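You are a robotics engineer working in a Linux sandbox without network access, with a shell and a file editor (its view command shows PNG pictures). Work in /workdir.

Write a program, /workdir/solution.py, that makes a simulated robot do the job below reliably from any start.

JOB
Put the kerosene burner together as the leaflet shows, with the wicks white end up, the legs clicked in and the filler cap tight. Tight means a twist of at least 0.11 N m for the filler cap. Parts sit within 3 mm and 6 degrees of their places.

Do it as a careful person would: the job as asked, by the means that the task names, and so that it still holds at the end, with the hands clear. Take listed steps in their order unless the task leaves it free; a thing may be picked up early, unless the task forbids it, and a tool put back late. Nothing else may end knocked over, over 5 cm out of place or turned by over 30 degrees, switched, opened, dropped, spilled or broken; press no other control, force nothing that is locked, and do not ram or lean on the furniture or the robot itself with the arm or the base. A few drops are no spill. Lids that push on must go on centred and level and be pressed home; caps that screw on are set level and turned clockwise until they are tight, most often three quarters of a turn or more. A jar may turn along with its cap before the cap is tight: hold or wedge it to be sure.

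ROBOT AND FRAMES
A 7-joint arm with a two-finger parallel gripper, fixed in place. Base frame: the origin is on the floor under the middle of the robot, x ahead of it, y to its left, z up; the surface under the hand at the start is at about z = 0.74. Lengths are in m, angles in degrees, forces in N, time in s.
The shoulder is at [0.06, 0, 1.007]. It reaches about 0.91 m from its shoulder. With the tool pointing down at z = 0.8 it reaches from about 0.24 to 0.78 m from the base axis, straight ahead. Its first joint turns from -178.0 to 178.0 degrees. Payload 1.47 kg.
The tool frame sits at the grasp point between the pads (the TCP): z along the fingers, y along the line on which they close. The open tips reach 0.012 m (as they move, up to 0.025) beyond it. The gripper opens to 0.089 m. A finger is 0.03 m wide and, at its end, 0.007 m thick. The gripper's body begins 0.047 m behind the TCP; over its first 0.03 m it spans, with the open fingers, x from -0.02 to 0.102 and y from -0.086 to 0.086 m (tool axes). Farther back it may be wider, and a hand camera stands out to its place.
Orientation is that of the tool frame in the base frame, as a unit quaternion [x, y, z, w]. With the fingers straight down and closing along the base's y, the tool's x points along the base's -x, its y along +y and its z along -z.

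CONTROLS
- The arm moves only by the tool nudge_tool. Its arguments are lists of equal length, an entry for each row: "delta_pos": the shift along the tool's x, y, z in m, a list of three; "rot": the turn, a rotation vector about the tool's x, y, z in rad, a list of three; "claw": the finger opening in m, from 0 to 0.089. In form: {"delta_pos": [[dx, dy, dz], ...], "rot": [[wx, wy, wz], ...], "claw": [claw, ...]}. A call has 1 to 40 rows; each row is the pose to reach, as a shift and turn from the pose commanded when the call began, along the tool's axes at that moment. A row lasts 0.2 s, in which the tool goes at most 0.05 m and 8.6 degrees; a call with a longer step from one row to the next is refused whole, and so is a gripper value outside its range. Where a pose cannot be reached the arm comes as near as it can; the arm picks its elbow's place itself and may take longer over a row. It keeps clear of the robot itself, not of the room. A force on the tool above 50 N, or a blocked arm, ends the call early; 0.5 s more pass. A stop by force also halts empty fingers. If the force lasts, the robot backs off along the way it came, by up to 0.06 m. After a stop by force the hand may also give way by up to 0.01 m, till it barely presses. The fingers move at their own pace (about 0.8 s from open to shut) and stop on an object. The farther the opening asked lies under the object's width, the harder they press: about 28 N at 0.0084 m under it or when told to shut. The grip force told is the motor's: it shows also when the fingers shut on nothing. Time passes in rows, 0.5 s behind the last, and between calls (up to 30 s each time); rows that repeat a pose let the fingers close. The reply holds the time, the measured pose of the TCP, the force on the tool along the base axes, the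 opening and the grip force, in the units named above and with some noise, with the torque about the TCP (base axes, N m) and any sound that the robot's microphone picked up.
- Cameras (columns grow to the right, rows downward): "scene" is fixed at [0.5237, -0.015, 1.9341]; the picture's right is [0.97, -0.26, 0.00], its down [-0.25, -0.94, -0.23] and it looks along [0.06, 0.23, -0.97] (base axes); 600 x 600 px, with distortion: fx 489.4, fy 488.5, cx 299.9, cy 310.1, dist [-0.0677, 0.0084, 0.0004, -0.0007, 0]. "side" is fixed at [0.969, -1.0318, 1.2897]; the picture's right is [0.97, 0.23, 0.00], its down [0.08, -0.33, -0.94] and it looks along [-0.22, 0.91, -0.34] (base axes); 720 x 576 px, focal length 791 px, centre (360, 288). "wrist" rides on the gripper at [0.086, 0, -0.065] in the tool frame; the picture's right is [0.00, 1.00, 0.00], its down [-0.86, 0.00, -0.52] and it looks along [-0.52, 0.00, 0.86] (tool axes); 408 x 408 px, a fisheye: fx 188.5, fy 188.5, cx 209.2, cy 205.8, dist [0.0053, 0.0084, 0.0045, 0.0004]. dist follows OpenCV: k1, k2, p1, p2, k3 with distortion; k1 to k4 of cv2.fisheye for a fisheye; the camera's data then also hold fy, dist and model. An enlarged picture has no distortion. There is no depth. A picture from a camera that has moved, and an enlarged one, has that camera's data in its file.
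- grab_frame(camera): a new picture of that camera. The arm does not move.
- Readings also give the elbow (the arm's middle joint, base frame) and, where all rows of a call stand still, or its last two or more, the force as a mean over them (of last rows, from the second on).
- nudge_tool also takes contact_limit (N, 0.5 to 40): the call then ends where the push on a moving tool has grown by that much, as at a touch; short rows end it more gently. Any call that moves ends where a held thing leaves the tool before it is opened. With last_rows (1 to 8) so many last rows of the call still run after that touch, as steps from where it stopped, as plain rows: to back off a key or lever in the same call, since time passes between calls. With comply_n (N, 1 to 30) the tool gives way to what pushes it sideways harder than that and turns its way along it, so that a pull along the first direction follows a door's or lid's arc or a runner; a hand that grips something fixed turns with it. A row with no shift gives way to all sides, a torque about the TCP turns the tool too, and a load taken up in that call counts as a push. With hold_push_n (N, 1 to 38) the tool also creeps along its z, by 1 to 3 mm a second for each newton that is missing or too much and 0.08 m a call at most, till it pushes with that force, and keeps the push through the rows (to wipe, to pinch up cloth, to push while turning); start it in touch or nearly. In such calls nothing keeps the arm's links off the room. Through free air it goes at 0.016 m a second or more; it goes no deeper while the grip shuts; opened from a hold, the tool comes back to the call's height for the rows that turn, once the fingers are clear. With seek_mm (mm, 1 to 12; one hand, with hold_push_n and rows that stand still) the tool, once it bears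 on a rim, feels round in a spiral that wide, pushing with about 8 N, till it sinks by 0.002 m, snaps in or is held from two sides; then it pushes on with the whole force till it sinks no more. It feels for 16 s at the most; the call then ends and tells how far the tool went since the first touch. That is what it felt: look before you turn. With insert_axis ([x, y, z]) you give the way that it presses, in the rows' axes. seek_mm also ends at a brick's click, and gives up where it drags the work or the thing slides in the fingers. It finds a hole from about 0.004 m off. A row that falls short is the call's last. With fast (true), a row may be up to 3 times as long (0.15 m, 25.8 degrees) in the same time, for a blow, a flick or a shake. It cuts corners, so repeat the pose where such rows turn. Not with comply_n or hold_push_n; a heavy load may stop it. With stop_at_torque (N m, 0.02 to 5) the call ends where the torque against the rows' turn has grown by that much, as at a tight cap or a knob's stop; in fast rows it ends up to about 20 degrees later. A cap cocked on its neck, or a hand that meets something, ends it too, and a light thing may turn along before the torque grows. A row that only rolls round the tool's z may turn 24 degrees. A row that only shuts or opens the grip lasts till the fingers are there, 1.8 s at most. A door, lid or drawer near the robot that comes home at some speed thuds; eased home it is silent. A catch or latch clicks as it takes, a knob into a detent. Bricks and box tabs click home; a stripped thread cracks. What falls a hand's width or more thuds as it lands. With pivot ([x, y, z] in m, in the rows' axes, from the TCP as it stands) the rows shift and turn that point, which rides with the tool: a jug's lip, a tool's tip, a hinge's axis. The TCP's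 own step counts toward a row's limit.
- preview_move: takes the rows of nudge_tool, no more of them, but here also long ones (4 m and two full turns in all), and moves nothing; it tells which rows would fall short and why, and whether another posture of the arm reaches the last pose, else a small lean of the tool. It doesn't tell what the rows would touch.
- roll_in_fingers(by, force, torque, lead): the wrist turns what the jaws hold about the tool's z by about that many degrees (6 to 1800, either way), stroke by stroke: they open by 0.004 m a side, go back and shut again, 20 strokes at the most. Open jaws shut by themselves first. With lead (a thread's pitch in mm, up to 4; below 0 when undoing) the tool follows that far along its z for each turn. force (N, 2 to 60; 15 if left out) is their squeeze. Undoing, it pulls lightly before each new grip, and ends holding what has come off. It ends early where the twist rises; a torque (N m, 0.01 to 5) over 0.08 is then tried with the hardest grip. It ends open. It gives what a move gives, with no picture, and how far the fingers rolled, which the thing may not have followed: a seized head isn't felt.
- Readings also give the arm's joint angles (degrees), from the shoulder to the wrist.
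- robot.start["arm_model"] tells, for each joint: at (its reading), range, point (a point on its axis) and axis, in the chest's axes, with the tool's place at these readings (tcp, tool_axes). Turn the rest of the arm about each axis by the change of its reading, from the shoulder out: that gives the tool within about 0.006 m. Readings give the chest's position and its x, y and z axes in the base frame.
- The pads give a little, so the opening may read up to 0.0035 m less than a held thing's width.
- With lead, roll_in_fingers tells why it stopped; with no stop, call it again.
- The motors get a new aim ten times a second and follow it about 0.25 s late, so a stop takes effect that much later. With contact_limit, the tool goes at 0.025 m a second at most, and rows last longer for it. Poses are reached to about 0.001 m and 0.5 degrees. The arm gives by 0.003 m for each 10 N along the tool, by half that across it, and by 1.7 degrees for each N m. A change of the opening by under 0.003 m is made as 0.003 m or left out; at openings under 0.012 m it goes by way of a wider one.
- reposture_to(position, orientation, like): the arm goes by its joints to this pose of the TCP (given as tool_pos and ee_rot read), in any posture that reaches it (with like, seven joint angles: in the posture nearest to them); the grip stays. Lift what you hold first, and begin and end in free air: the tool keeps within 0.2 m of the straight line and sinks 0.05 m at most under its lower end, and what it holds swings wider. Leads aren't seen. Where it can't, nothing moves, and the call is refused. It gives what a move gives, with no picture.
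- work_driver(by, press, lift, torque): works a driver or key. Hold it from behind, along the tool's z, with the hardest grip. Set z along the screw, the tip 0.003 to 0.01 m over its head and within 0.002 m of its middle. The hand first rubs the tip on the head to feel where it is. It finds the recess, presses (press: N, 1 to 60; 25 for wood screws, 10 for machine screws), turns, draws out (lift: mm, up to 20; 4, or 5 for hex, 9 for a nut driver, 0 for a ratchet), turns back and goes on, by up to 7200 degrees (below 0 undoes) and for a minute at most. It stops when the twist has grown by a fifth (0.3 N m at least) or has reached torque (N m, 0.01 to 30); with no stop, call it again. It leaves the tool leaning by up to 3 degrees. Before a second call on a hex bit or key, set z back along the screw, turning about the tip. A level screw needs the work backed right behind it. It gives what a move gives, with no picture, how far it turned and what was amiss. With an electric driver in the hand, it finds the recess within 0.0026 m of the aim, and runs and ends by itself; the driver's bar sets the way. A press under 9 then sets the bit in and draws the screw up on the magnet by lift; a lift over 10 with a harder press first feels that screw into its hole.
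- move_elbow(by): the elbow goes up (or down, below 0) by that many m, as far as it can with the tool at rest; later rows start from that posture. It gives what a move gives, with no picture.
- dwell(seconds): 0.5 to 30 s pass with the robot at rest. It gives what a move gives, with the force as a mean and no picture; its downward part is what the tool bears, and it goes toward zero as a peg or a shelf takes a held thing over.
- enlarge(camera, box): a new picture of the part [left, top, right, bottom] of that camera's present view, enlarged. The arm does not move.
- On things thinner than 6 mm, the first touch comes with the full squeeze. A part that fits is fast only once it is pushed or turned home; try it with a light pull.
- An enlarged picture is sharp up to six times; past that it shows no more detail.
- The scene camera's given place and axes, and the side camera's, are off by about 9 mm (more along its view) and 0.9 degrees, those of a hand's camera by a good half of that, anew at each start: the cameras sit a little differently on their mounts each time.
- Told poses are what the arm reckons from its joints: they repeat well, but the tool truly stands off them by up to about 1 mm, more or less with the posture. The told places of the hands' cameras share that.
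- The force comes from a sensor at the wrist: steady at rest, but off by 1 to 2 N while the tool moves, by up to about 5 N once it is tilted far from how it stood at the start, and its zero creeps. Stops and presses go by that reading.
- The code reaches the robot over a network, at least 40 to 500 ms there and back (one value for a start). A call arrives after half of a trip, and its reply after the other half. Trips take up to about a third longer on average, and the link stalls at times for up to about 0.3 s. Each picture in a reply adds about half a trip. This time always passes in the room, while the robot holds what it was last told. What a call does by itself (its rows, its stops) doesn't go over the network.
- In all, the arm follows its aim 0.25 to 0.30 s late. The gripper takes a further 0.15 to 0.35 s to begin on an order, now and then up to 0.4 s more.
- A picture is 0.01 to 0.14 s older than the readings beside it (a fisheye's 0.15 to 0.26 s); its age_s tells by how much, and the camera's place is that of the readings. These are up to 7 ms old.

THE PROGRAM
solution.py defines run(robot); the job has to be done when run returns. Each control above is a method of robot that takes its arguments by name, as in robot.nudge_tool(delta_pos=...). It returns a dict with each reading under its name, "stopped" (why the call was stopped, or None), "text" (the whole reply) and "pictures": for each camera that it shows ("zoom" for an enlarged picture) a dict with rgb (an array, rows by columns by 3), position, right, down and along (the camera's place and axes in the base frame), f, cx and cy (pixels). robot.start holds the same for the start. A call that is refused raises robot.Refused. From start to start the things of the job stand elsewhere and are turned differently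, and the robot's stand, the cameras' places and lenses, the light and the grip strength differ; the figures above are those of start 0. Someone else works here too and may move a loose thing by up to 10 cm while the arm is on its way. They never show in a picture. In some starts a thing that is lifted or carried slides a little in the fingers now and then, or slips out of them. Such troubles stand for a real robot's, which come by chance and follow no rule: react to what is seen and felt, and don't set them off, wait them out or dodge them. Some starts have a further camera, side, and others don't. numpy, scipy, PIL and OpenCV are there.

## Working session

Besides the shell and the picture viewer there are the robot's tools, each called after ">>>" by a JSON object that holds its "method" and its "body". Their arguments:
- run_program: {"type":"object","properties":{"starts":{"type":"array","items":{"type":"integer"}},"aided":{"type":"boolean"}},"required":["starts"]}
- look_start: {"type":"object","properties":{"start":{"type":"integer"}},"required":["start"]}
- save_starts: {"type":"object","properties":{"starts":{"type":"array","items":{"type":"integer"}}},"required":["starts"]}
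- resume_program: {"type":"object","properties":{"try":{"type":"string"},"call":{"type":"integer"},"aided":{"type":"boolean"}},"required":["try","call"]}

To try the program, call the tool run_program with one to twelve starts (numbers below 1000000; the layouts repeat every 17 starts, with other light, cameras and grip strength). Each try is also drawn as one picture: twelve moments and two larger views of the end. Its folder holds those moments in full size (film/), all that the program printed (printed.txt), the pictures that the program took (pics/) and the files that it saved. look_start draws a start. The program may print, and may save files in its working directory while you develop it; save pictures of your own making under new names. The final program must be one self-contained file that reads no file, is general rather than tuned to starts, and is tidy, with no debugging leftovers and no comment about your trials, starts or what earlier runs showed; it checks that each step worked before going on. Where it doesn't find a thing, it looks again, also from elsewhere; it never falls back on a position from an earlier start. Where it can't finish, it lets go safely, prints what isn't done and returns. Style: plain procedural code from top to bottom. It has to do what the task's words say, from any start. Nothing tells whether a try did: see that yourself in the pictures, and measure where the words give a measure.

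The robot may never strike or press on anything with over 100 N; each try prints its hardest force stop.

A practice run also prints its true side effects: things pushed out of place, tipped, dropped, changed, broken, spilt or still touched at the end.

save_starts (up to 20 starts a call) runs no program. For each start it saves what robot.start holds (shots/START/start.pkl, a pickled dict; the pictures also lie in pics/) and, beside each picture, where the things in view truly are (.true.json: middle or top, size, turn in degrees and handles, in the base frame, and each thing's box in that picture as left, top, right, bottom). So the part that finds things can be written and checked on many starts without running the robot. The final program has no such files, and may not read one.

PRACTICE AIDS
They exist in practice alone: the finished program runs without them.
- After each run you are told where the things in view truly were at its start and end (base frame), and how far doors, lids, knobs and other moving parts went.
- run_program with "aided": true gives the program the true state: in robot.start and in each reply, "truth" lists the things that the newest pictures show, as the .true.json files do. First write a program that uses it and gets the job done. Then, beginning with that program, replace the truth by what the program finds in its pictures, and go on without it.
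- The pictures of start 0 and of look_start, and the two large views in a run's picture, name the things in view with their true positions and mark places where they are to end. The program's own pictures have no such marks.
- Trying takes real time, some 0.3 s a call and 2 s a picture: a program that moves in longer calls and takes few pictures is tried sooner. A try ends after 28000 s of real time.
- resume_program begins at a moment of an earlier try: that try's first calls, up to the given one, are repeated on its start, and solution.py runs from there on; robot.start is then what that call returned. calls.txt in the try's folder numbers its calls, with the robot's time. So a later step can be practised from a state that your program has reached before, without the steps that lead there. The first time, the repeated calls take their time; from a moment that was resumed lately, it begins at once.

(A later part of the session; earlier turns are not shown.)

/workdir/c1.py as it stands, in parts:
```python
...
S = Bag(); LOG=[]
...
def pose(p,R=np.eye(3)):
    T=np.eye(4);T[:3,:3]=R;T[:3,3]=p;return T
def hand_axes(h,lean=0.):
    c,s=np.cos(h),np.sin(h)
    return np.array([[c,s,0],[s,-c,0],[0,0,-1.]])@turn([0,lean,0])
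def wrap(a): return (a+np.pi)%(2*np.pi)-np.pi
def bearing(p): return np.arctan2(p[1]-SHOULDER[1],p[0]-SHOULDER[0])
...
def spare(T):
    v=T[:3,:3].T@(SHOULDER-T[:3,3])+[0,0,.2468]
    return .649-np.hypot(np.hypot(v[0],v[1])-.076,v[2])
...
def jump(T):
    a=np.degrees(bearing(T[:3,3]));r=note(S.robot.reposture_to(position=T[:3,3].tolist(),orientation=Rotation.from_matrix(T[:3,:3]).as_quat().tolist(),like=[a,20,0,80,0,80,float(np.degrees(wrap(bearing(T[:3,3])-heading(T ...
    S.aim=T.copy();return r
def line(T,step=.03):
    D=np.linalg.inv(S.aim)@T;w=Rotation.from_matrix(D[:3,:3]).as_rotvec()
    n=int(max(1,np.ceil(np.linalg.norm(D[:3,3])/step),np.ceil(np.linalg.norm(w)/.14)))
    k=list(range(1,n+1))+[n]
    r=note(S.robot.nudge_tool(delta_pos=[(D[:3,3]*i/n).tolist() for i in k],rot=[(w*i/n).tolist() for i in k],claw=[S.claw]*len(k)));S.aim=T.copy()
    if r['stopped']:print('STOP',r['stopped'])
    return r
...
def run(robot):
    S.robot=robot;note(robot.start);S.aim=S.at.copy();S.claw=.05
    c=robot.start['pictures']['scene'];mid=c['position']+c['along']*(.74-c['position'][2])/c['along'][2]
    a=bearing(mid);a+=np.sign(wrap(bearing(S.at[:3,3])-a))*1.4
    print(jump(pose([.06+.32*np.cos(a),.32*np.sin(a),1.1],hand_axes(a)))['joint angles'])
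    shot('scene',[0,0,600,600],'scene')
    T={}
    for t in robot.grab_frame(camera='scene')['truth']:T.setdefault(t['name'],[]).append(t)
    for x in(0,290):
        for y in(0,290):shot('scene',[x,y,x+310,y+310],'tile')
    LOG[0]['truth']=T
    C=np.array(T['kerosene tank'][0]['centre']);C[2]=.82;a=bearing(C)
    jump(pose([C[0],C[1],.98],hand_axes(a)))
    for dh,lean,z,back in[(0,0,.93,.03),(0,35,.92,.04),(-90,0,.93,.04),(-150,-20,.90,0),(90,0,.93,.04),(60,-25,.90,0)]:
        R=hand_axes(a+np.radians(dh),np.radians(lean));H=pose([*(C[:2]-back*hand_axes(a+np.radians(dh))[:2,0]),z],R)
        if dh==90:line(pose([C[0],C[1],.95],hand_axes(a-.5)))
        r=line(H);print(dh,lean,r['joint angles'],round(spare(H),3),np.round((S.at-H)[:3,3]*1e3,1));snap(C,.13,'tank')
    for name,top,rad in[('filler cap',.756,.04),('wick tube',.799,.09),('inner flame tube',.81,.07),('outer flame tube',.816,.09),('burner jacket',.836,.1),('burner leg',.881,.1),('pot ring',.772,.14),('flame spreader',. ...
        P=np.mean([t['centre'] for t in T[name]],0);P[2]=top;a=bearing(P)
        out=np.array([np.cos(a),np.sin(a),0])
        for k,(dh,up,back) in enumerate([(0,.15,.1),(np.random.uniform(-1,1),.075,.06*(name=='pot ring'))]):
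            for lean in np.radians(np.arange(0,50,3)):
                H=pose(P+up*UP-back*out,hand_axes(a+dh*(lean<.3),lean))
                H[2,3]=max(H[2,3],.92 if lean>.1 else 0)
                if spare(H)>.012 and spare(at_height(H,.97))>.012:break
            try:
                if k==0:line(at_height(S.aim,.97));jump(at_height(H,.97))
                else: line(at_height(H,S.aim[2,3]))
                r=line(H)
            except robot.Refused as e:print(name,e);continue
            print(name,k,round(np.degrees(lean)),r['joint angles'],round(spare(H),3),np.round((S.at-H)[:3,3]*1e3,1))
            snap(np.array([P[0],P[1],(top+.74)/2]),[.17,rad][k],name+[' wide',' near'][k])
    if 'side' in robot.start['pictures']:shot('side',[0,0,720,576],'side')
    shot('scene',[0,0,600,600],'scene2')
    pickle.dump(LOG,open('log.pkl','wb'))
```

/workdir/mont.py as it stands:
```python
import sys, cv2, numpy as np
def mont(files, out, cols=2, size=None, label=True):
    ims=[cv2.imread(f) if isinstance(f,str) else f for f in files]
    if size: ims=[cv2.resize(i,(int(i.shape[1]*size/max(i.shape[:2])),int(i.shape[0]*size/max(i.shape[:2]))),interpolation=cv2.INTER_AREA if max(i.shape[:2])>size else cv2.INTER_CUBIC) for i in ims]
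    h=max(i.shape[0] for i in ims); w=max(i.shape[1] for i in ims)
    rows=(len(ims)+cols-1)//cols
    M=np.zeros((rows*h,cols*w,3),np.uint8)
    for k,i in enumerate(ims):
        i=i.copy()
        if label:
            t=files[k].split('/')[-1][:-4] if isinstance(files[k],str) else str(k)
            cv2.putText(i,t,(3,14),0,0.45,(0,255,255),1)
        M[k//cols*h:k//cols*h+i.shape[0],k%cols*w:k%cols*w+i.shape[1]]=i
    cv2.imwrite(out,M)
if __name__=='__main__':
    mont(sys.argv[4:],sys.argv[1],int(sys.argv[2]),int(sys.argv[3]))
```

>>> {"method": "run_program", "body": {"starts": [0,1,2,3,4,5], "aided": true}}

```text
start 0: the program ran to its end; ended at 90 s after 79 calls; force stops 0; side effects: none; picture: runs/007_start0/film.png
truly, at the start (base frame, m): kerosene tank middle [0.631, 0.272, 0.788], turned -36.0 degrees; wick tube middle [0.396, 0.474, 0.771], turned -69.0 degrees; wick tube middle [0.412, 0.435, 0.771], turned -69.0 degrees; wick tube middle [0.427, 0.396, 0.771], turned -69.0 degrees; wick tube middle [0.435, 0.49, 0.771], turned -69.0 degrees; wick tube middle [0.451, 0.45, 0.771], turned -69.0 degrees; wick tube middle [0.466, 0.411, 0.771], turned -69.0 degrees; inner flame tube middle [0.266, 0.532, 0.775], turned -16.0 degrees; outer flame tube middle [0.57, 0.527, 0.778], turned -126.0 degrees; burner jacket middle [0.337, 0.655, 0.788], turned 169.0 degrees; flame spreader middle [0.848, -0.158, 0.752], turned 173.0 degrees; pot ring middle [0.884, 0.083, 0.756], turned -57.0 degrees; burner leg middle [0.666, 0.018, 0.813], turned -39.0 degrees; burner leg middle [0.705, -0.014, 0.813], turned -39.0 degrees; burner leg middle [0.744, -0.045, 0.813], turned -39.0 degrees; filler cap middle [0.555, 0.091,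 0.748], turned -95.0 degrees
truly, at the end (base frame, m): kerosene tank middle [0.631, 0.272, 0.788], turned -36.0 degrees; wick tube middle [0.396, 0.474, 0.771], turned -69.0 degrees; wick tube middle [0.412, 0.435, 0.771], turned -69.0 degrees; wick tube middle [0.427, 0.396, 0.771], turned -69.0 degrees; wick tube middle [0.435, 0.49, 0.771], turned -69.0 degrees; wick tube middle [0.451, 0.45, 0.771], turned -69.0 degrees; wick tube middle [0.466, 0.411, 0.771], turned -69.0 degrees; inner flame tube middle [0.266, 0.532, 0.775], turned -16.0 degrees; outer flame tube middle [0.57, 0.527, 0.778], turned -126.0 degrees; burner jacket middle [0.337, 0.655, 0.788], turned 169.0 degrees; flame spreader middle [0.848, -0.158, 0.752], turned 173.0 degrees; pot ring middle [0.884, 0.083, 0.756], turned -57.0 degrees; burner leg middle [0.666, 0.018, 0.813], turned -39.0 degrees; burner leg middle [0.705, -0.014, 0.813], turned -39.0 degrees; burner leg middle [0.744, -0.045, 0.813], turned -39.0 degrees; filler cap middle [0.555, 0.091, 0.748], turned -95.0 degrees
[-54.2, -30.3, -0.1, 123.2, 0.2, 87.0, 0.0]
0 0 [24.7, 27.5, 0.9, 86.0, -0.4, 66.6, 0.2] 0.096 [-0.1 -0.3  0.5]
0 35 [24.8, 10.5, 0.6, 128.3, -1.4, 6.4, 1.2] 0.254 [-0.4  0.  -0.1]
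-90 0 [39.3, 35.1, -14.7, 75.3, 8.8, 70.7, 88.7] 0.066 [-0.7  0.6 -0.1]
-150 -20 [40.3, 25.4, -19.9, 101.5, 29.2, 40.7, 127.9] 0.15 [ 0.1 -0.4 -0.2]
90 0 [12.3, 35.1, 13.8, 75.2, -8.5, 70.5, -89.2] 0.066 [ 0.5  0.  -0.3]
60 -25 [32.4, 53.4, 1.7, 48.6, -20.9, 94.0, -50.5] 0.017 [-0.3  0.1 -0.3]
filler cap 0 0 [10.8, -8.2, -0.3, 136.5, -0.3, 51.7, 0.4] 0.291 [-0.3  0.1  0.3]
filler cap 1 0 [10.2, 16.7, 0.2, 119.8, -0.2, 43.3, -50.2] 0.216 [-0.4  0.2 -0.3]
wick tube 0 0 [31.1, 2.6, 19.3, 117.2, -1.0, 60.3, 0.7] 0.205 [-0.5  0.4  0.1]
wick tube 1 0 [35.3, 26.8, 17.3, 98.0, -9.1, 56.8, 16.3] 0.135 [ 0.1 -0.4  0.1]
inner flame tube 0 0 [61.2, 0.7, 7.6, 117.2, -0.1, 62.2, 0.2] 0.207 [0.2 0.1 0.5]
inner flame tube 1 0 [63.9, 23.9, 5.6, 99.2, -2.6, 57.2, -41.8] 0.139 [0.2 0.4 0. ]
outer flame tube 0 0 [45.9, 34.0, 0.1, 69.9, 0.0, 76.3, 0.0] 0.055 [-0.4  0.1 -0.2]
outer flame tube 1 15 [38.6, 49.5, 9.3, 56.0, 2.0, 62.7, -36.7] 0.027 [-0.1 -0.2  0.3]
burner jacket 0 0 [65.6, 27.9, 1.9, 76.3, -0.6, 75.8, 0.4] 0.068 [-0.  -0.4  0.1]
burner jacket 1 9 [69.2, 46.5, -1.9, 59.3, -2.2, 65.9, 23.3] 0.031 [-0.4 -0.4 -0.1]
burner leg 0 0 [-0.6, 13.2, -0.6, 90.0, 0.1, 76.8, 0.2] 0.107 [ 0.3  0.1 -0.4]
burner leg 1 0 [0.3, 36.9, -2.4, 67.0, 1.5, 76.1, 13.9] 0.047 [-0.1 -0.1 -0.3]
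pot ring 0 12 [4.6, 47.6, 2.1, 58.2, -1.6, 62.3, 0.7] 0.03 [-0.1  0.3 -0.1]
pot ring 1 21 [4.8, 50.6, 1.9, 57.0, -1.9, 51.7, 0.9] 0.029 [-0.   0.2 -0.4]
flame spreader 0 6 [-10.3, 47.3, -1.9, 57.1, 1.7, 69.5, -1.0] 0.028 [-0.1  0.3 -0.2]
flame spreader 1 30 [-10.5, 53.6, -1.6, 56.1, 2.2, 40.5, -1.2] 0.028 [ 0.4  0.2 -0.3]

start 1: the program crashed; ended at 0 s after 1 calls; force stops 0; side effects: none; picture: runs/007_start1/film.png
truly, at the start (base frame, m): kerosene tank middle [0.465, 0.328, 0.788], turned 38.0 degrees; wick tube middle [0.162, 0.48, 0.771], turned -67.0 degrees; wick tube middle [0.179, 0.441, 0.771], turned -67.0 degrees; wick tube middle [0.195, 0.403, 0.771], turned -67.0 degrees; wick tube middle [0.2, 0.496, 0.771], turned -67.0 degrees; wick tube middle [0.217, 0.458, 0.771], turned -67.0 degrees; wick tube middle [0.234, 0.419, 0.771], turned -67.0 degrees; inner flame tube middle [0.263, 0.562, 0.775], turned 141.0 degrees; outer flame tube middle [0.386, 0.574, 0.778], turned -41.0 degrees; burner jacket middle [0.19, 0.71, 0.788], turned 0.0 degrees; flame spreader middle [0.707, -0.104, 0.752], turned -19.0 degrees; pot ring middle [0.781, 0.107, 0.756], turned -132.0 degrees; burner leg middle [0.548, 0.071, 0.813], turned -40.0 degrees; burner leg middle [0.587, 0.039, 0.813], turned -40.0 degrees; burner leg middle [0.625, 0.007, 0.813], turned -40.0 degrees; filler cap middle [0.719, 0.311, 0.748], turned 80.0 degrees
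truly, at the end (base frame, m): kerosene tank middle [0.465, 0.328, 0.788], turned 38.0 degrees; wick tube middle [0.162, 0.48, 0.771], turned -67.0 degrees; wick tube middle [0.179, 0.441, 0.771], turned -67.0 degrees; wick tube middle [0.195, 0.403, 0.771], turned -67.0 degrees; wick tube middle [0.2, 0.496, 0.771], turned -67.0 degrees; wick tube middle [0.217, 0.458, 0.771], turned -67.0 degrees; wick tube middle [0.234, 0.419, 0.771], turned -67.0 degrees; inner flame tube middle [0.263, 0.562, 0.775], turned 141.0 degrees; outer flame tube middle [0.386, 0.574, 0.778], turned -41.0 degrees; burner jacket middle [0.19, 0.71, 0.788], turned 0.0 degrees; flame spreader middle [0.707, -0.104, 0.752], turned -19.0 degrees; pot ring middle [0.781, 0.107, 0.756], turned -132.0 degrees; burner leg middle [0.548, 0.071, 0.813], turned -40.0 degrees; burner leg middle [0.587, 0.039, 0.813], turned -40.0 degrees; burner leg middle [0.625, 0.007, 0.813], turned -40.0 degrees; filler cap middle [0.719, 0.311, 0.748], turned 80.0 degrees
Traceback (most recent call last):
  File "solution.py", line 45, in run
    print(jump(pose([.06+.32*np.cos(a),.32*np.sin(a),1.1],hand_axes(a)))['joint angles'])
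          ~~~~^^^^^^^^^^^^^^^^^^^^^^^^^^^^^^^^^^^^^^^^^^^^^^^^^^^^^^^^^^
  File "solution.py", line 22, in jump
    a=np.degrees(bearing(T[:3,3]));r=note(S.robot.reposture_to(position=T[:3,3].tolist(),orientation=Rotation.from_matrix(T[:3,:3]).as_quat().tolist(),like=[a,20,0,80,0,80,float(np.degrees(wrap(bearing(T[:3,3])-heading(T))))]))
                                          ~~~~~~~~~~~~~~~~~~~~^^^^^^^^^^^^^^^^^^^^^^^^^^^^^^^^^^^^^^^^^^^^^^^^^^^^^^^^^^^^^^^^^^^^^^^^^^^^^^^^^^^^^^^^^^^^^^^^^^^^^^^^^^^^^^^^^^^^^^^^^^^^^^^^^^^^^^^^^^^^^^^^^^^^^^^^^^^^^^^^^^^^
Refused: it found no way there; nothing moved

start 2: the program ran to its end; ended at 135 s after 79 calls; force stops 0; side effects: none; picture: runs/007_start2/film.png
truly, at the start (base frame, m): kerosene tank middle [0.66, 0.146, 0.788], turned -133.0 degrees; wick tube middle [0.298, 0.213, 0.771], turned -56.0 degrees; wick tube middle [0.321, 0.178, 0.771], turned -56.0 degrees; wick tube middle [0.345, 0.143, 0.771], turned -56.0 degrees; wick tube middle [0.333, 0.236, 0.771], turned -56.0 degrees; wick tube middle [0.356, 0.202, 0.771], turned -56.0 degrees; wick tube middle [0.379, 0.167, 0.771], turned -56.0 degrees; inner flame tube middle [0.428, 0.251, 0.775], turned 30.0 degrees; outer flame tube middle [0.574, 0.389, 0.778], turned 119.0 degrees; burner jacket middle [0.305, 0.45, 0.788], turned -179.0 degrees; flame spreader middle [0.824, -0.287, 0.752], turned -83.0 degrees; pot ring middle [0.876, -0.085, 0.756], turned -42.0 degrees; burner leg middle [0.633, -0.084, 0.813], turned -49.0 degrees; burner leg middle [0.665, -0.122, 0.813], turned -49.0 degrees; burner leg middle [0.698, -0.16, 0.813], turned -49.0 degrees; filler cap middle [0.535, 0.002, 0.748], turned 165.0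 degrees
truly, at the end (base frame, m): kerosene tank middle [0.66, 0.146, 0.788], turned -133.0 degrees; wick tube middle [0.298, 0.213, 0.771], turned -56.0 degrees; wick tube middle [0.321, 0.178, 0.771], turned -56.0 degrees; wick tube middle [0.345, 0.143, 0.771], turned -56.0 degrees; wick tube middle [0.333, 0.236, 0.771], turned -56.0 degrees; wick tube middle [0.356, 0.202, 0.771], turned -56.0 degrees; wick tube middle [0.379, 0.167, 0.771], turned -56.0 degrees; inner flame tube middle [0.428, 0.251, 0.775], turned 30.0 degrees; outer flame tube middle [0.574, 0.389, 0.778], turned 119.0 degrees; burner jacket middle [0.305, 0.45, 0.788], turned -179.0 degrees; flame spreader middle [0.824, -0.287, 0.752], turned -83.0 degrees; pot ring middle [0.876, -0.085, 0.756], turned -42.0 degrees; burner leg middle [0.633, -0.084, 0.813], turned -49.0 degrees; burner leg middle [0.665, -0.122, 0.813], turned -49.0 degrees; burner leg middle [0.698, -0.16, 0.813], turned -49.0 degrees; filler cap middle [0.535, 0.002, 0.748], turned 165.0 degrees
[89.1, -30.4, 2.1, 123.3, 1.2, 86.9, -1.1]
0 0 [13.8, 24.4, -0.1, 90.8, 0.2, 64.8, -0.1] 0.11 [ 0.1  0.7 -0.2]
0 35 [13.8, 8.1, -0.1, 131.5, -0.2, 5.4, 0.3] 0.269 [0.4 0.3 0.1]
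-90 0 [27.9, 31.7, -14.3, 80.7, 8.2, 68.6, 89.0] 0.08 [ 0.1 -0.1 -0.3]
-150 -20 [28.5, 22.5, -19.3, 105.7, 29.1, 38.9, 127.2] 0.165 [ 0.2 -0.6 -0.5]
90 0 [-0.4, 31.5, 14.2, 80.9, -8.1, 68.4, -88.9] 0.08 [-0.3  0.3 -0.1]
60 -25 [19.9, 47.8, 2.8, 58.4, -21.6, 90.2, -48.5] 0.032 [-0.1 -0.1 -0.4]
filler cap 0 0 [0.7, -13.5, -0.4, 141.8, -0.2, 51.8, 0.3] 0.316 [-0.   0.  -0.3]
filler cap 1 0 [1.8, 12.5, -1.6, 125.8, 0.3, 41.9, -29.9] 0.244 [ 0.5 -0.1 -0.5]
wick tube 0 0 [4.2, -54.3, 24.6, 158.1, 20.8, 74.6, -20.7] 0.401 [-0.2 -0.4  0.1]
wick tube 1 0 [-19.8, -29.7, 53.9, 150.3, 30.4, 52.2, 30.5] 0.364 [-0.5 -0.2  0.2]
inner flame tube 0 0 [33.8, -23.8, 0.5, 141.4, 0.1, 62.3, -0.1] 0.314 [ 0.4 -0.1 -0.4]
inner flame tube 1 0 [33.7, 1.7, 0.6, 129.4, -0.1, 49.0, -5.8] 0.259 [ 0.1 -0.1 -0.8]
outer flame tube 0 0 [34.7, 14.4, 2.8, 99.0, -0.8, 66.6, 0.3] 0.137 [ 0.   0.3 -0.1]
outer flame tube 1 0 [38.8, 38.8, -2.4, 74.6, 1.4, 66.8, 40.9] 0.066 [ 0.3  0.3 -0.1]
burner jacket 0 0 [59.7, -11.6, 1.5, 126.1, 0.6, 65.5, -0.6] 0.244 [0.  0.1 0.3]
burner jacket 1 0 [59.1, 11.5, 2.5, 112.3, -0.6, 56.4, -41.6] 0.187 [ 0.4  0.2 -0.5]
burner leg 0 0 [-10.2, 7.7, -1.3, 97.1, 0.2, 75.3, -0.2] 0.131 [-0.   0.  -0.2]
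burner leg 1 0 [-7.1, 30.2, -6.0, 77.8, 3.4, 72.3, 42.4] 0.073 [ 0.2  0.6 -0.1]
pot ring 0 12 [-7.6, 45.4, 2.8, 61.8, -2.2, 60.9, 1.1] 0.038 [ 0.3  0.2 -0.1]
pot ring 1 18 [-7.4, 51.2, 2.7, 54.7, -2.3, 56.3, 1.0] 0.025 [-0.5 -0.4 -0.4]
flame spreader 0 9 [-20.1, 47.6, -1.0, 57.4, 0.8, 66.0, -0.3] 0.029 [-0.1 -0.3 -0.2]
flame spreader 1 33 [-20.1, 55.1, -0.9, 54.9, 1.1, 37.2, -0.5] 0.026 [-0.1 -0.2  0.7]

start 3: the program ran to its end; ended at 96 s after 79 calls; force stops 0; side effects: none; picture: runs/007_start3/film.png
truly, at the start (base frame, m): kerosene tank middle [0.625, 0.26, 0.788], turned -53.0 degrees; wick tube middle [0.324, 0.35, 0.771], turned -40.0 degrees; wick tube middle [0.356, 0.323, 0.771], turned -40.0 degrees; wick tube middle [0.388, 0.296, 0.771], turned -40.0 degrees; wick tube middle [0.35, 0.382, 0.771], turned -40.0 degrees; wick tube middle [0.383, 0.355, 0.771], turned -40.0 degrees; wick tube middle [0.415, 0.328, 0.771], turned -40.0 degrees; inner flame tube middle [0.323, 0.549, 0.775], turned -19.0 degrees; outer flame tube middle [0.469, 0.436, 0.778], turned 52.0 degrees; burner jacket middle [0.512, 0.602, 0.788], turned 134.0 degrees; flame spreader middle [0.865, -0.17, 0.752], turned -33.0 degrees; pot ring middle [0.877, 0.088, 0.756], turned -40.0 degrees; burner leg middle [0.659, 0.023, 0.813], turned -33.0 degrees; burner leg middle [0.701, -0.004, 0.813], turned -33.0 degrees; burner leg middle [0.743, -0.031, 0.813], turned -33.0 degrees; filler cap middle [0.489, 0.124, 0.748], turned 172.0 degrees
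truly, at the end (base frame, m): kerosene tank middle [0.625, 0.26, 0.788], turned -53.0 degrees; wick tube middle [0.324, 0.35, 0.771], turned -40.0 degrees; wick tube middle [0.356, 0.323, 0.771], turned -40.0 degrees; wick tube middle [0.388, 0.296, 0.771], turned -40.0 degrees; wick tube middle [0.35, 0.382, 0.771], turned -40.0 degrees; wick tube middle [0.383, 0.355, 0.771], turned -40.0 degrees; wick tube middle [0.415, 0.328, 0.771], turned -40.0 degrees; inner flame tube middle [0.323, 0.549, 0.775], turned -19.0 degrees; outer flame tube middle [0.469, 0.436, 0.778], turned 52.0 degrees; burner jacket middle [0.512, 0.602, 0.788], turned 134.0 degrees; flame spreader middle [0.865, -0.17, 0.752], turned -33.0 degrees; pot ring middle [0.877, 0.088, 0.756], turned -40.0 degrees; burner leg middle [0.659, 0.023, 0.813], turned -33.0 degrees; burner leg middle [0.701, -0.004, 0.813], turned -33.0 degrees; burner leg middle [0.743, -0.031, 0.813], turned -33.0 degrees; filler cap middle [0.489, 0.124, 0.748], turned 172.0 degrees
[-60.4, -30.1, 1.0, 123.1, 0.5, 87.1, -0.5]
0 0 [24.3, 25.2, 0.6, 89.5, -0.5, 65.3, 0.3] 0.106 [-0.1 -0.4  0.5]
0 35 [23.9, 8.9, 0.8, 130.5, -0.7, 5.8, 0.4] 0.264 [ 0.4  0.3 -0.4]
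-90 0 [38.3, 32.9, -13.8, 78.6, 8.0, 69.6, 89.1] 0.076 [ 0.4 -0.  -0.3]
-150 -20 [38.8, 23.4, -18.7, 104.2, 28.7, 39.7, 127.8] 0.16 [0.2 0.1 0.1]
90 0 [11.4, 32.6, 13.4, 79.1, -7.9, 69.2, -89.2] 0.076 [-0.   0.1  0.1]
60 -25 [31.3, 49.7, 2.1, 55.0, -20.8, 91.6, -49.3] 0.028 [0.2 0.6 0.3]
filler cap 0 0 [15.9, -19.5, 0.2, 147.2, -0.1, 52.2, -0.1] 0.342 [ 0.6 -0.2  0.4]
filler cap 1 0 [12.5, 7.8, 3.7, 132.3, -0.7, 40.1, 36.6] 0.272 [-0.2  0.2 -0.7]
wick tube 0 0 [48.5, -20.4, -0.8, 140.4, -0.4, 59.9, 0.5] 0.309 [-0.1  0.3 -0. ]
wick tube 1 0 [45.7, 5.0, 2.0, 127.3, -0.2, 47.9, 20.9] 0.25 [-0.3 -0.2  0.1]
inner flame tube 0 0 [61.6, 7.7, 3.1, 108.9, -0.6, 63.4, 0.5] 0.172 [-0.3  0.1 -0.6]
inner flame tube 1 0 [63.4, 31.1, 1.2, 88.1, -0.8, 60.9, 4.1] 0.102 [ 0.   0.  -0.1]
outer flame tube 0 0 [50.6, 5.3, -4.0, 110.8, 0.4, 63.7, -0.4] 0.18 [0.2 0.  0.5]
outer flame tube 1 0 [48.0, 28.6, -1.6, 90.9, 1.0, 60.7, 32.3] 0.111 [ 0.5 -0.3 -0.2]
burner jacket 0 0 [51.9, 39.5, 2.2, 57.8, -1.5, 82.5, 0.6] 0.03 [0.4 0.6 0. ]
burner jacket 1 18 [51.7, 48.4, 2.5, 59.6, -2.3, 53.9, 0.9] 0.032 [ 0.1  0.  -0.3]
burner leg 0 0 [-0.4, 12.2, 0.1, 91.3, -0.1, 76.4, -0.1] 0.111 [-0.1  0.7 -0.3]
burner leg 1 0 [0.3, 35.8, -1.0, 68.9, 0.6, 75.4, 8.2] 0.051 [-0.2  0.4 -0.2]
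pot ring 0 12 [4.7, 45.6, 2.4, 61.5, -1.8, 60.9, 0.8] 0.037 [ 0.  -0.1  0.1]
pot ring 1 21 [4.7, 48.5, 2.3, 60.4, -2.0, 50.4, 0.8] 0.036 [ 0.1 -0.7  0.4]
flame spreader 0 12 [-10.6, 45.9, -2.2, 61.3, 1.7, 60.9, -1.0] 0.036 [-0.4  0.   0.4]
flame spreader 1 36 [-10.9, 54.9, -1.9, 57.2, 2.5, 31.9, -1.2] 0.029 [0. 0. 0.]

start 4: the program ran to its end; ended at 93 s after 79 calls; force stops 0; side effects: none; picture: runs/007_start4/film.png
truly, at the start (base frame, m): kerosene tank middle [0.387, 0.375, 0.788], turned -37.0 degrees; wick tube middle [0.112, 0.513, 0.771], turned -38.0 degrees; wick tube middle [0.144, 0.487, 0.771], turned -38.0 degrees; wick tube middle [0.177, 0.461, 0.771], turned -38.0 degrees; wick tube middle [0.138, 0.546, 0.771], turned -38.0 degrees; wick tube middle [0.171, 0.52, 0.771], turned -38.0 degrees; wick tube middle [0.203, 0.494, 0.771], turned -38.0 degrees; inner flame tube middle [0.017, 0.59, 0.775], turned -151.0 degrees; outer flame tube middle [0.426, 0.684, 0.778], turned 93.0 degrees; burner jacket middle [0.131, 0.687, 0.788], turned -133.0 degrees; flame spreader middle [0.556, 0.023, 0.752], turned 145.0 degrees; pot ring middle [0.661, 0.205, 0.756], turned -45.0 degrees; burner leg middle [0.419, 0.144, 0.813], turned -38.0 degrees; burner leg middle [0.458, 0.114, 0.813], turned -38.0 degrees; burner leg middle [0.498, 0.083, 0.813], turned -38.0 degrees; filler cap middle [0.743, 0.062, 0.748], turned 85.0 degrees
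truly, at the end (base frame, m): kerosene tank middle [0.387, 0.375, 0.788], turned -37.0 degrees; wick tube middle [0.112, 0.513, 0.771], turned -38.0 degrees; wick tube middle [0.144, 0.487, 0.771], turned -38.0 degrees; wick tube middle [0.177, 0.461, 0.771], turned -38.0 degrees; wick tube middle [0.138, 0.546, 0.771], turned -38.0 degrees; wick tube middle [0.171, 0.52, 0.771], turned -38.0 degrees; wick tube middle [0.203, 0.494, 0.771], turned -38.0 degrees; inner flame tube middle [0.017, 0.59, 0.775], turned -151.0 degrees; outer flame tube middle [0.426, 0.684, 0.778], turned 93.0 degrees; burner jacket middle [0.131, 0.687, 0.788], turned -133.0 degrees; flame spreader middle [0.556, 0.023, 0.752], turned 145.0 degrees; pot ring middle [0.661, 0.205, 0.756], turned -45.0 degrees; burner leg middle [0.419, 0.144, 0.813], turned -38.0 degrees; burner leg middle [0.458, 0.114, 0.813], turned -38.0 degrees; burner leg middle [0.498, 0.083, 0.813], turned -38.0 degrees; filler cap middle [0.743, 0.062, 0.748], turned 85.0 degrees
[-28.2, -30.0, 0.0, 123.0, -0.1, 87.2, 0.2]
0 0 [47.5, 1.7, 1.5, 121.3, -0.3, 56.9, 0.5] 0.222 [-0.3 -0.5  0.1]
0 35 [48.5, -13.1, 0.8, 155.6, 2.4, 2.7, -1.8] 0.385 [0.2 0.  0.1]
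-90 0 [25.0, 8.7, 29.9, 114.0, -5.1, 58.4, 98.4] 0.193 [-0.1  0.5  0.1]
-150 -20 [20.9, 1.0, 25.6, 133.5, 20.2, 30.2, 131.5] 0.281 [ 0.5 -0.3  0. ]
90 0 [10.8, 9.1, 35.1, 114.1, -6.2, 58.6, -90.1] 0.193 [-0.  -0.6 -0.1]
60 -25 [31.6, 23.6, 30.6, 100.5, -30.6, 79.1, -35.9] 0.147 [-0.2 -0.1 -0.2]
filler cap 0 0 [0.5, 25.2, 5.5, 93.7, -2.5, 61.1, 1.5] 0.119 [ 0.4 -0.7  0.7]
filler cap 1 3 [-0.3, 50.0, 8.4, 66.7, -6.0, 61.2, -20.6] 0.047 [ 0.   0.4 -0.2]
wick tube 0 0 [75.4, -9.6, 3.6, 130.3, 0.4, 59.3, -0.4] 0.263 [-0.1 -0.2  0.3]
wick tube 1 0 [73.9, 14.2, 5.6, 115.3, -2.0, 50.6, 23.0] 0.198 [-0.5 -0.1 -0.1]
inner flame tube 0 0 [89.8, 4.6, 4.5, 112.7, -0.5, 62.6, 0.6] 0.188 [-0.1  0.3 -0.5]
inner flame tube 1 0 [88.6, 27.7, 6.8, 93.5, -3.8, 59.1, -37.8] 0.119 [ 0.2 -0.4  0.1]
outer flame tube 0 0 [62.5, 47.2, -1.5, 48.2, 1.1, 84.4, -0.5] 0.015 [ 0.7  0.1 -0.1]
outer flame tube 1 24 [62.3, 49.6, -0.8, 60.0, 0.8, 46.3, -0.3] 0.034 [-0.3 -0.3 -0.2]
burner jacket 0 0 [76.9, 23.4, 9.2, 83.4, -3.7, 73.3, 2.3] 0.087 [ 0.1  0.1 -0.5]
burner jacket 1 6 [85.9, 46.7, -0.4, 57.4, -4.9, 72.7, 58.8] 0.029 [ 0.  -0.5 -0.4]
burner leg 0 0 [-33.3, -42.8, 36.0, 134.8, 23.7, 82.5, -24.5] 0.288 [-0.3 -0.1 -0.1]
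burner leg 1 0 [-36.2, -15.1, 48.8, 129.1, 12.9, 61.6, -40.5] 0.258 [-0.1  0.  -0.5]
pot ring 0 0 [18.7, 14.7, 0.2, 106.0, -0.2, 59.4, 0.2] 0.162 [-0.3 -0.3  0. ]
pot ring 1 0 [20.3, 27.4, -1.6, 100.6, 0.9, 52.1, 18.1] 0.143 [-0.2  0.3 -0.7]
flame spreader 0 0 [3.2, -9.9, -0.5, 137.0, -0.1, 53.0, 0.3] 0.294 [0.5 0.  0.3]
flame spreader 1 0 [3.3, 14.9, -0.7, 120.9, 0.3, 44.1, -28.3] 0.221 [-0.1  0.4 -0.3]

start 5: the program ran to its end; ended at 95 s after 79 calls; force stops 0; side effects: none; picture: runs/007_start5/film.png
truly, at the start (base frame, m): kerosene tank middle [0.578, 0.25, 0.788], turned -48.0 degrees; wick tube middle [0.261, 0.317, 0.771], turned -40.0 degrees; wick tube middle [0.293, 0.29, 0.771], turned -40.0 degrees; wick tube middle [0.326, 0.263, 0.771], turned -40.0 degrees; wick tube middle [0.288, 0.349, 0.771], turned -40.0 degrees; wick tube middle [0.32, 0.322, 0.771], turned -40.0 degrees; wick tube middle [0.352, 0.295, 0.771], turned -40.0 degrees; inner flame tube middle [0.286, 0.457, 0.775], turned 137.0 degrees; outer flame tube middle [0.521, 0.49, 0.778], turned -112.0 degrees; burner jacket middle [0.422, 0.657, 0.788], turned -38.0 degrees; flame spreader middle [0.772, -0.171, 0.752], turned -89.0 degrees; pot ring middle [0.824, 0.102, 0.756], turned -48.0 degrees; burner leg middle [0.604, 0.029, 0.813], turned -42.0 degrees; burner leg middle [0.641, -0.004, 0.813], turned -42.0 degrees; burner leg middle [0.678, -0.038, 0.813], turned -42.0 degrees; filler cap middle [0.725, -0.083, 0.748], turned 76.0 degrees
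truly, at the end (base frame, m): kerosene tank middle [0.578, 0.25, 0.788], turned -48.0 degrees; wick tube middle [0.261, 0.317, 0.771], turned -40.0 degrees; wick tube middle [0.293, 0.29, 0.771], turned -40.0 degrees; wick tube middle [0.326, 0.263, 0.771], turned -40.0 degrees; wick tube middle [0.288, 0.349, 0.771], turned -40.0 degrees; wick tube middle [0.32, 0.322, 0.771], turned -40.0 degrees; wick tube middle [0.352, 0.295, 0.771], turned -40.0 degrees; inner flame tube middle [0.286, 0.457, 0.775], turned 137.0 degrees; outer flame tube middle [0.521, 0.49, 0.778], turned -112.0 degrees; burner jacket middle [0.422, 0.657, 0.788], turned -38.0 degrees; flame spreader middle [0.772, -0.171, 0.752], turned -89.0 degrees; pot ring middle [0.824, 0.102, 0.756], turned -48.0 degrees; burner leg middle [0.604, 0.03, 0.813], turned -42.0 degrees; burner leg middle [0.641, -0.004, 0.813], turned -42.0 degrees; burner leg middle [0.678, -0.038, 0.813], turned -32.0 degrees; filler cap middle [0.725, -0.083, 0.748], turned 76.0 degrees
[104.9, -30.2, 2.6, 123.1, 1.1, 87.1, -1.2]
0 0 [19.5, 16.0, 6.9, 103.0, -2.1, 60.9, 1.7] 0.15 [-0.2 -0.1 -0.1]
0 35 [18.4, 1.1, 7.3, 140.6, -0.3, 3.4, 0.2] 0.31 [ 0.  -0.   0.4]
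-90 0 [27.0, 22.1, 3.3, 94.1, -1.4, 63.7, 95.0] 0.12 [0.3 0.5 0.5]
-150 -20 [24.7, 14.2, -1.5, 116.3, 20.1, 34.2, 132.5] 0.206 [ 0.2 -0.1  0. ]
90 0 [0.8, 24.0, 25.3, 94.0, -11.1, 64.3, -86.7] 0.12 [0.4 0.3 0.4]
60 -25 [23.3, 37.5, 15.2, 76.5, -28.0, 85.4, -42.1] 0.073 [0.2 0.6 0. ]
filler cap 0 0 [-5.4, 22.2, -2.1, 98.1, 1.2, 59.7, -1.0] 0.134 [-0.2  0.2  0.3]
filler cap 1 0 [-10.7, 48.5, 5.7, 68.4, -4.7, 63.4, -48.7] 0.051 [ 0.   0.5 -0.3]
wick tube 0 0 [5.7, -45.1, 38.6, 149.4, 27.9, 71.2, -25.7] 0.361 [ 0.3 -0.3  0.1]
wick tube 1 0 [0.1, -10.7, 50.7, 140.8, 11.6, 46.5, -44.2] 0.312 [-0.5  0.6  0.3]
inner flame tube 0 0 [63.6, -10.8, -0.1, 129.7, 0.2, 61.0, -0.3] 0.26 [ 0.5 -0.1 -0. ]
inner flame tube 1 0 [61.3, 12.7, 2.5, 115.2, -0.5, 51.9, 46.8] 0.198 [0.3 0.3 0.2]
outer flame tube 0 0 [46.4, 20.1, 0.4, 91.1, -0.2, 68.9, 0.2] 0.111 [ 0.4 -0.3 -0.1]
outer flame tube 1 0 [46.6, 46.3, 0.2, 61.9, -0.2, 71.9, 5.9] 0.038 [0.4 0.2 0.3]
burner jacket 0 0 [60.0, 38.7, 1.8, 59.2, -0.9, 82.1, 0.5] 0.032 [-0.3  0.1  0.2]
burner jacket 1 18 [59.8, 47.7, 2.3, 60.7, -2.0, 53.6, 0.9] 0.035 [ 0.4 -0.2 -0.3]
burner leg 0 0 [2.6, 0.5, -3.0, 105.7, 0.0, 73.9, -0.2] 0.162 [0.2 0.4 0.2]
burner leg 1 0 [0.4, 22.1, -1.0, 89.9, 0.5, 68.0, -30.3] 0.107 [ 0.4 -0.2 -0.3]
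pot ring 0 0 [8.8, 45.2, -2.3, 58.8, 1.9, 76.4, -0.8] 0.033 [-0.2  0.3  0.1]
pot ring 1 12 [0.6, 46.0, 8.1, 60.9, 2.4, 64.3, -43.1] 0.035 [ 0.3 -0.6 -0.2]
flame spreader 0 0 [-12.9, 34.8, -0.7, 77.3, 0.4, 68.0, -0.2] 0.072 [ 0.   0.2 -0.1]
flame spreader 1 15 [-6.9, 47.4, -8.2, 60.1, -1.1, 59.3, 28.0] 0.033 [ 0.1  0.  -0.3]
```

```bash
cd /workdir && python3 - <<'EOF'
s=open('c1.py').read()
s=s.replace("""    a=bearing(mid);a+=np.sign(wrap(bearing(S.at[:3,3])-a))*1.4
    print(jump(pose([.06+.32*np.cos(a),.32*np.sin(a),1.1],hand_axes(a)))['joint angles'])
""","""    b=bearing(mid)
    for a in sorted([b+1.4,b-1.4],key=abs):
        try:jump(pose([.06+.32*np.cos(a),.32*np.sin(a),1.1],hand_axes(a)));break
        except robot.Refused as e:print('park',np.degrees(a),e)
""")
s=s.replace("r=line(H);print(dh,lean,r['joint angles'],round(spare(H),3),np.round((S.at-H)[:3,3]*1e3,1));","r=line(H);")
s=s.replace("            print(name,k,round(np.degrees(lean)),r['joint angles'],round(spare(H),3),np.round((S.at-H)[:3,3]*1e3,1))\n","")
s=s.replace("H[2,3]=max(H[2,3],.92 if lean>.1 else 0)","H[2,3]=max(H[2,3],.92 if lean>.1 or name in('filler cap','flame spreader','pot ring') else 0)")
open('c1.py','w').write(s)
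EOF
cp c1.py solution.py; python3 -c "
import pickle,cv2,numpy as np
from mont import mont
L=pickle.load(open('runs/007_start3/log.pkl','rb'))
for l in L[:8]:c=l['pic'];print(l['tag'],l['box'],c['f'],c['cx'],c['cy'],c['along'],c['position'],c['rgb'].shape,[k for k in c])
mont([cv2.cvtColor(l['pic']['rgb'],cv2.COLOR_RGB2BGR) for l in L[5:-2]]+[cv2.cvtColor(L[k]['pic']['rgb'],cv2.COLOR_RGB2BGR) for k in (0,-2)],'v/a.png',6,340)
"
```

```text
scene [0, 0, 600, 600] 511.4 299.3 310.7 [ 0.2247  0.1244 -0.9665] [0.3494 0.0687 1.9028] (600, 600, 3) ['position', 'right', 'down', 'along', 'f', 'cx', 'cy', 'age_s', 'rgb']
tile [0, 0, 310, 310] 989.1 579.6 600.1 [ 0.2247  0.1244 -0.9665] [0.3494 0.0687 1.9028] (600, 600, 3) ['position', 'right', 'down', 'along', 'f', 'cx', 'cy', 'age_s', 'rgb']
tile [0, 290, 310, 600] 995.3 580.2 38.2 [ 0.2247  0.1244 -0.9665] [0.3494 0.0687 1.9028] (600, 600, 3) ['position', 'right', 'down', 'along', 'f', 'cx', 'cy', 'age_s', 'rgb']
tile [290, 0, 600, 310] 987.8 18.9 600.1 [ 0.2247  0.1244 -0.9665] [0.3494 0.0687 1.9028] (600, 600, 3) ['position', 'right', 'down', 'along', 'f', 'cx', 'cy', 'age_s', 'rgb']
tile [290, 290, 600, 600] 993.1 18.5 38.3 [ 0.2247  0.1244 -0.9665] [0.3494 0.0687 1.9028] (600, 600, 3) ['position', 'right', 'down', 'along', 'f', 'cx', 'cy', 'age_s', 'rgb']
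tank [72, 24, 345, 297] 95.1 203.8 203.8 [-0.4697 -0.2183 -0.8555] [0.6772 0.2834 0.9944] (408, 408, 3) ['position', 'right', 'down', 'along', 'f', 'cx', 'cy', 'age_s', 'rgb']
tank [88, 91, 330, 334] 225.2 204.3 188.5 [ 0.0575  0.0266 -0.998 ] [0.6209 0.2577 1.0217] (408, 408, 3) ['position', 'right', 'down', 'along', 'f', 'cx', 'cy', 'age_s', 'rgb']
tank [68, 9, 350, 292] 95.1 203.8 203.8 [-0.2207  0.4688 -0.8553] [0.6462 0.2179 0.9938] (408, 408, 3) ['position', 'right', 'down', 'along', 'f', 'cx', 'cy', 'age_s', 'rgb']
```

View /workdir/v/a.png

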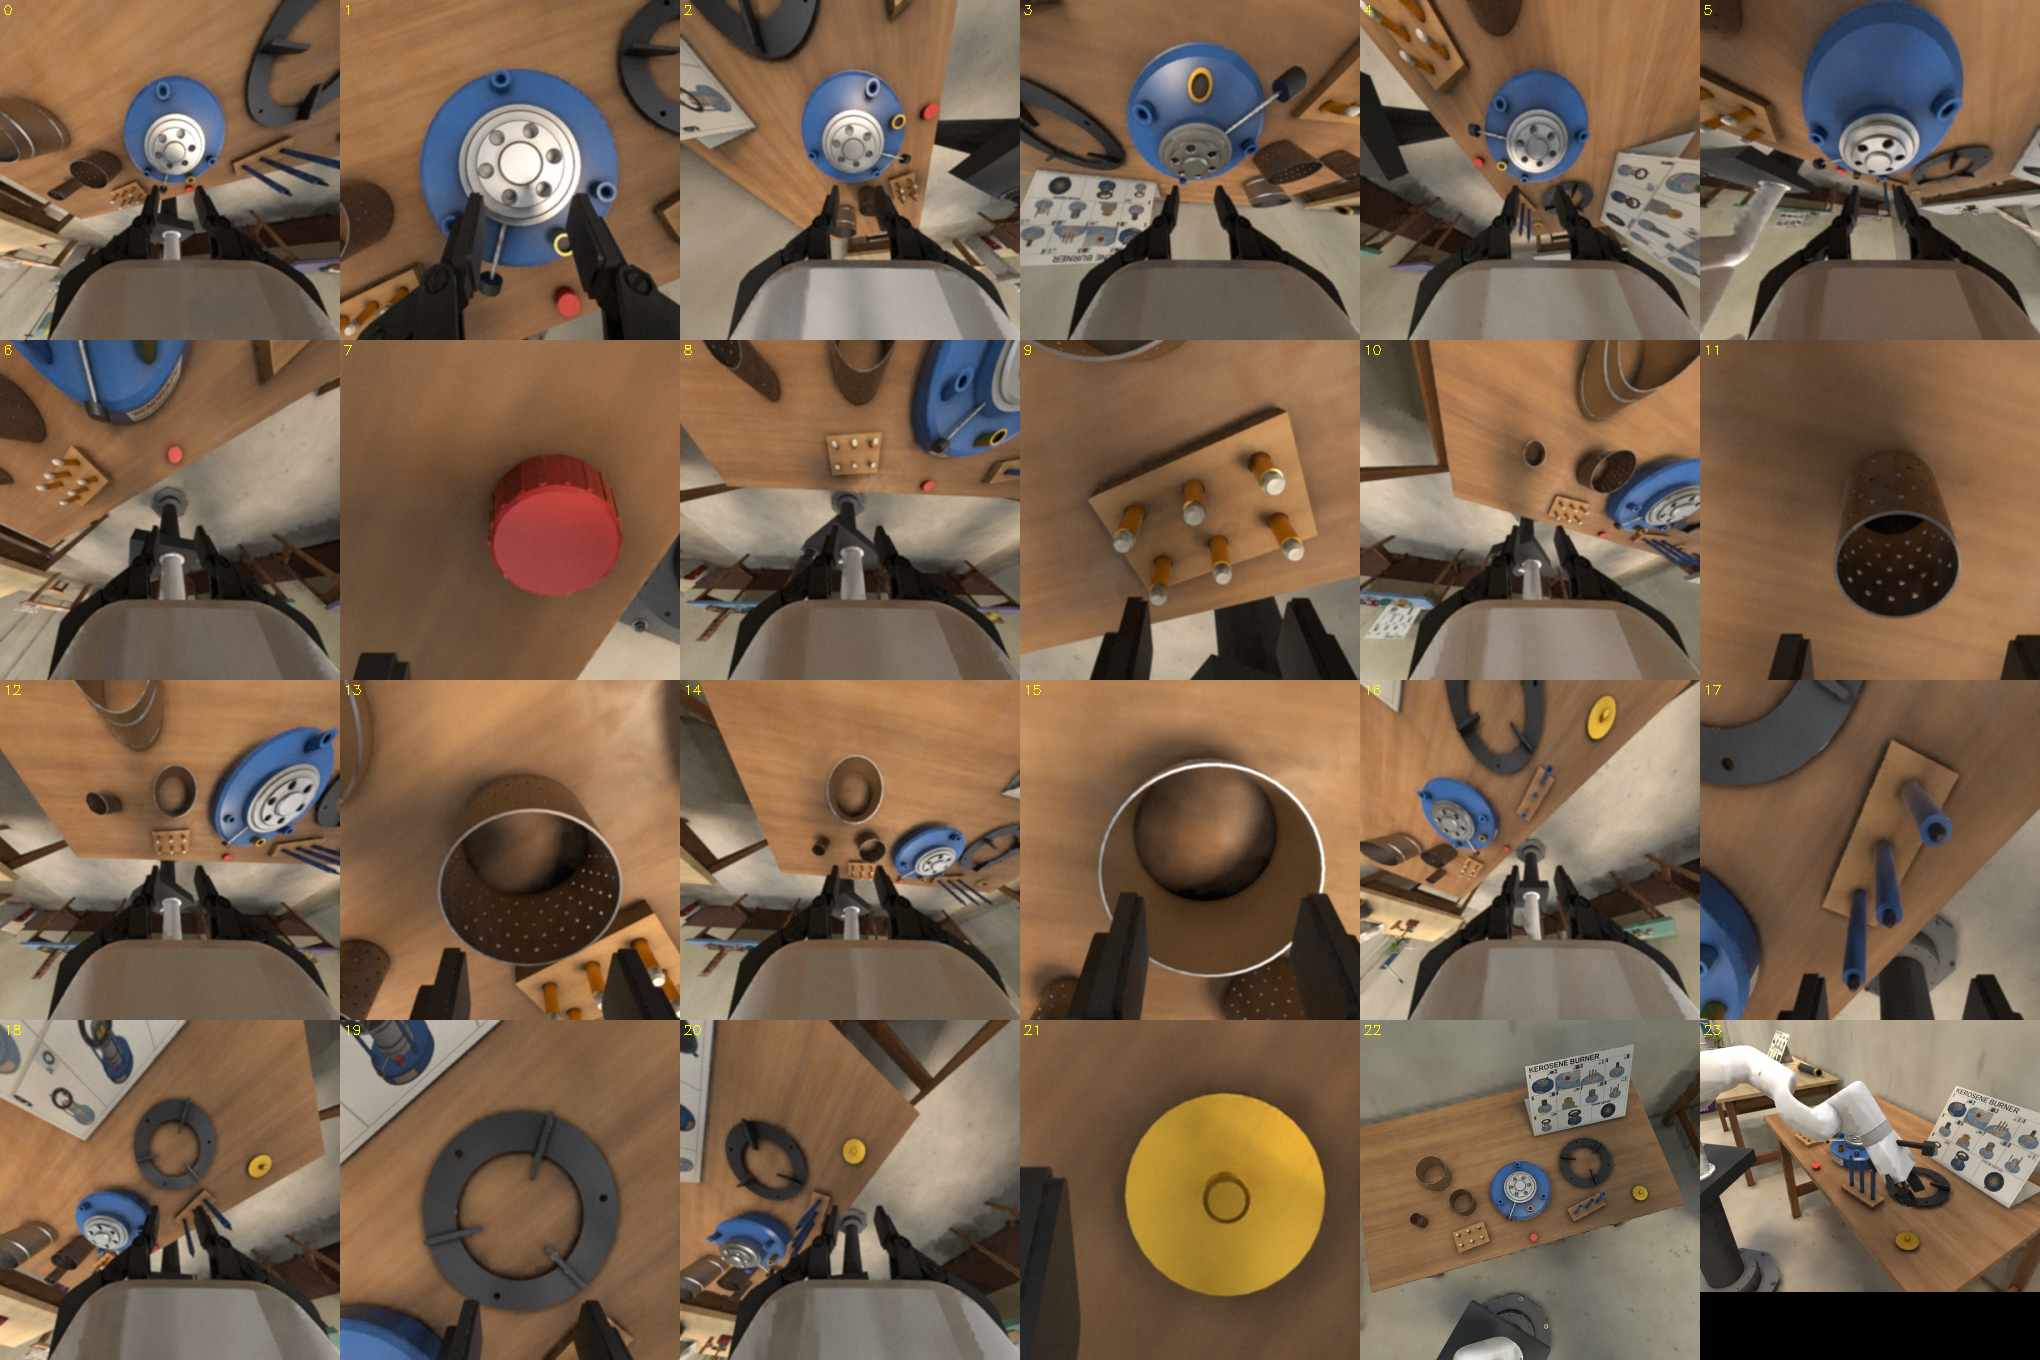

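>>> {"method": "save_starts", "body": {"starts": [17,18,19,20,21,22,23,24,25,26,27,28,29,30,31,32,33,34,35,36]}}

```text
shots/17: start.pkl, pics/000_scene.true.json, pics/000_wrist.true.json, pics/000_side.true.json
shots/18: start.pkl, pics/000_scene.true.json, pics/000_wrist.true.json, pics/000_side.true.json
shots/19: start.pkl, pics/000_scene.true.json, pics/000_wrist.true.json, pics/000_side.true.json
shots/20: start.pkl, pics/000_scene.true.json, pics/000_wrist.true.json, pics/000_side.true.json
shots/21: start.pkl, pics/000_scene.true.json, pics/000_wrist.true.json, pics/000_side.true.json
shots/22: start.pkl, pics/000_scene.true.json, pics/000_wrist.true.json, pics/000_side.true.json
shots/23: start.pkl, pics/000_scene.true.json, pics/000_wrist.true.json, pics/000_side.true.json
shots/24: start.pkl, pics/000_scene.true.json, pics/000_wrist.true.json, pics/000_side.true.json
shots/25: start.pkl, pics/000_scene.true.json, pics/000_wrist.true.json, pics/000_side.true.json
shots/26: start.pkl, pics/000_scene.true.json, pics/000_wrist.true.json, pics/000_side.true.json
shots/27: start.pkl, pics/000_scene.true.json, pics/000_wrist.true.json, pics/000_side.true.json
shots/28: start.pkl, pics/000_scene.true.json, pics/000_wrist.true.json, pics/000_side.true.json
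shots/29: start.pkl, pics/000_scene.true.json, pics/000_wrist.true.json, pics/000_side.true.json
shots/30: start.pkl, pics/000_scene.true.json, pics/000_wrist.true.json, pics/000_side.true.json
shots/31: start.pkl, pics/000_scene.true.json, pics/000_wrist.true.json, pics/000_side.true.json
shots/32: start.pkl, pics/000_scene.true.json, pics/000_wrist.true.json, pics/000_side.true.json
shots/33: start.pkl, pics/000_scene.true.json, pics/000_wrist.true.json, pics/000_side.true.json
shots/34: start.pkl, pics/000_scene.true.json, pics/000_wrist.true.json, pics/000_side.true.json
shots/35: start.pkl, pics/000_scene.true.json, pics/000_wrist.true.json, pics/000_side.true.json
shots/36: start.pkl, pics/000_scene.true.json, pics/000_wrist.true.json, pics/000_side.true.json
```

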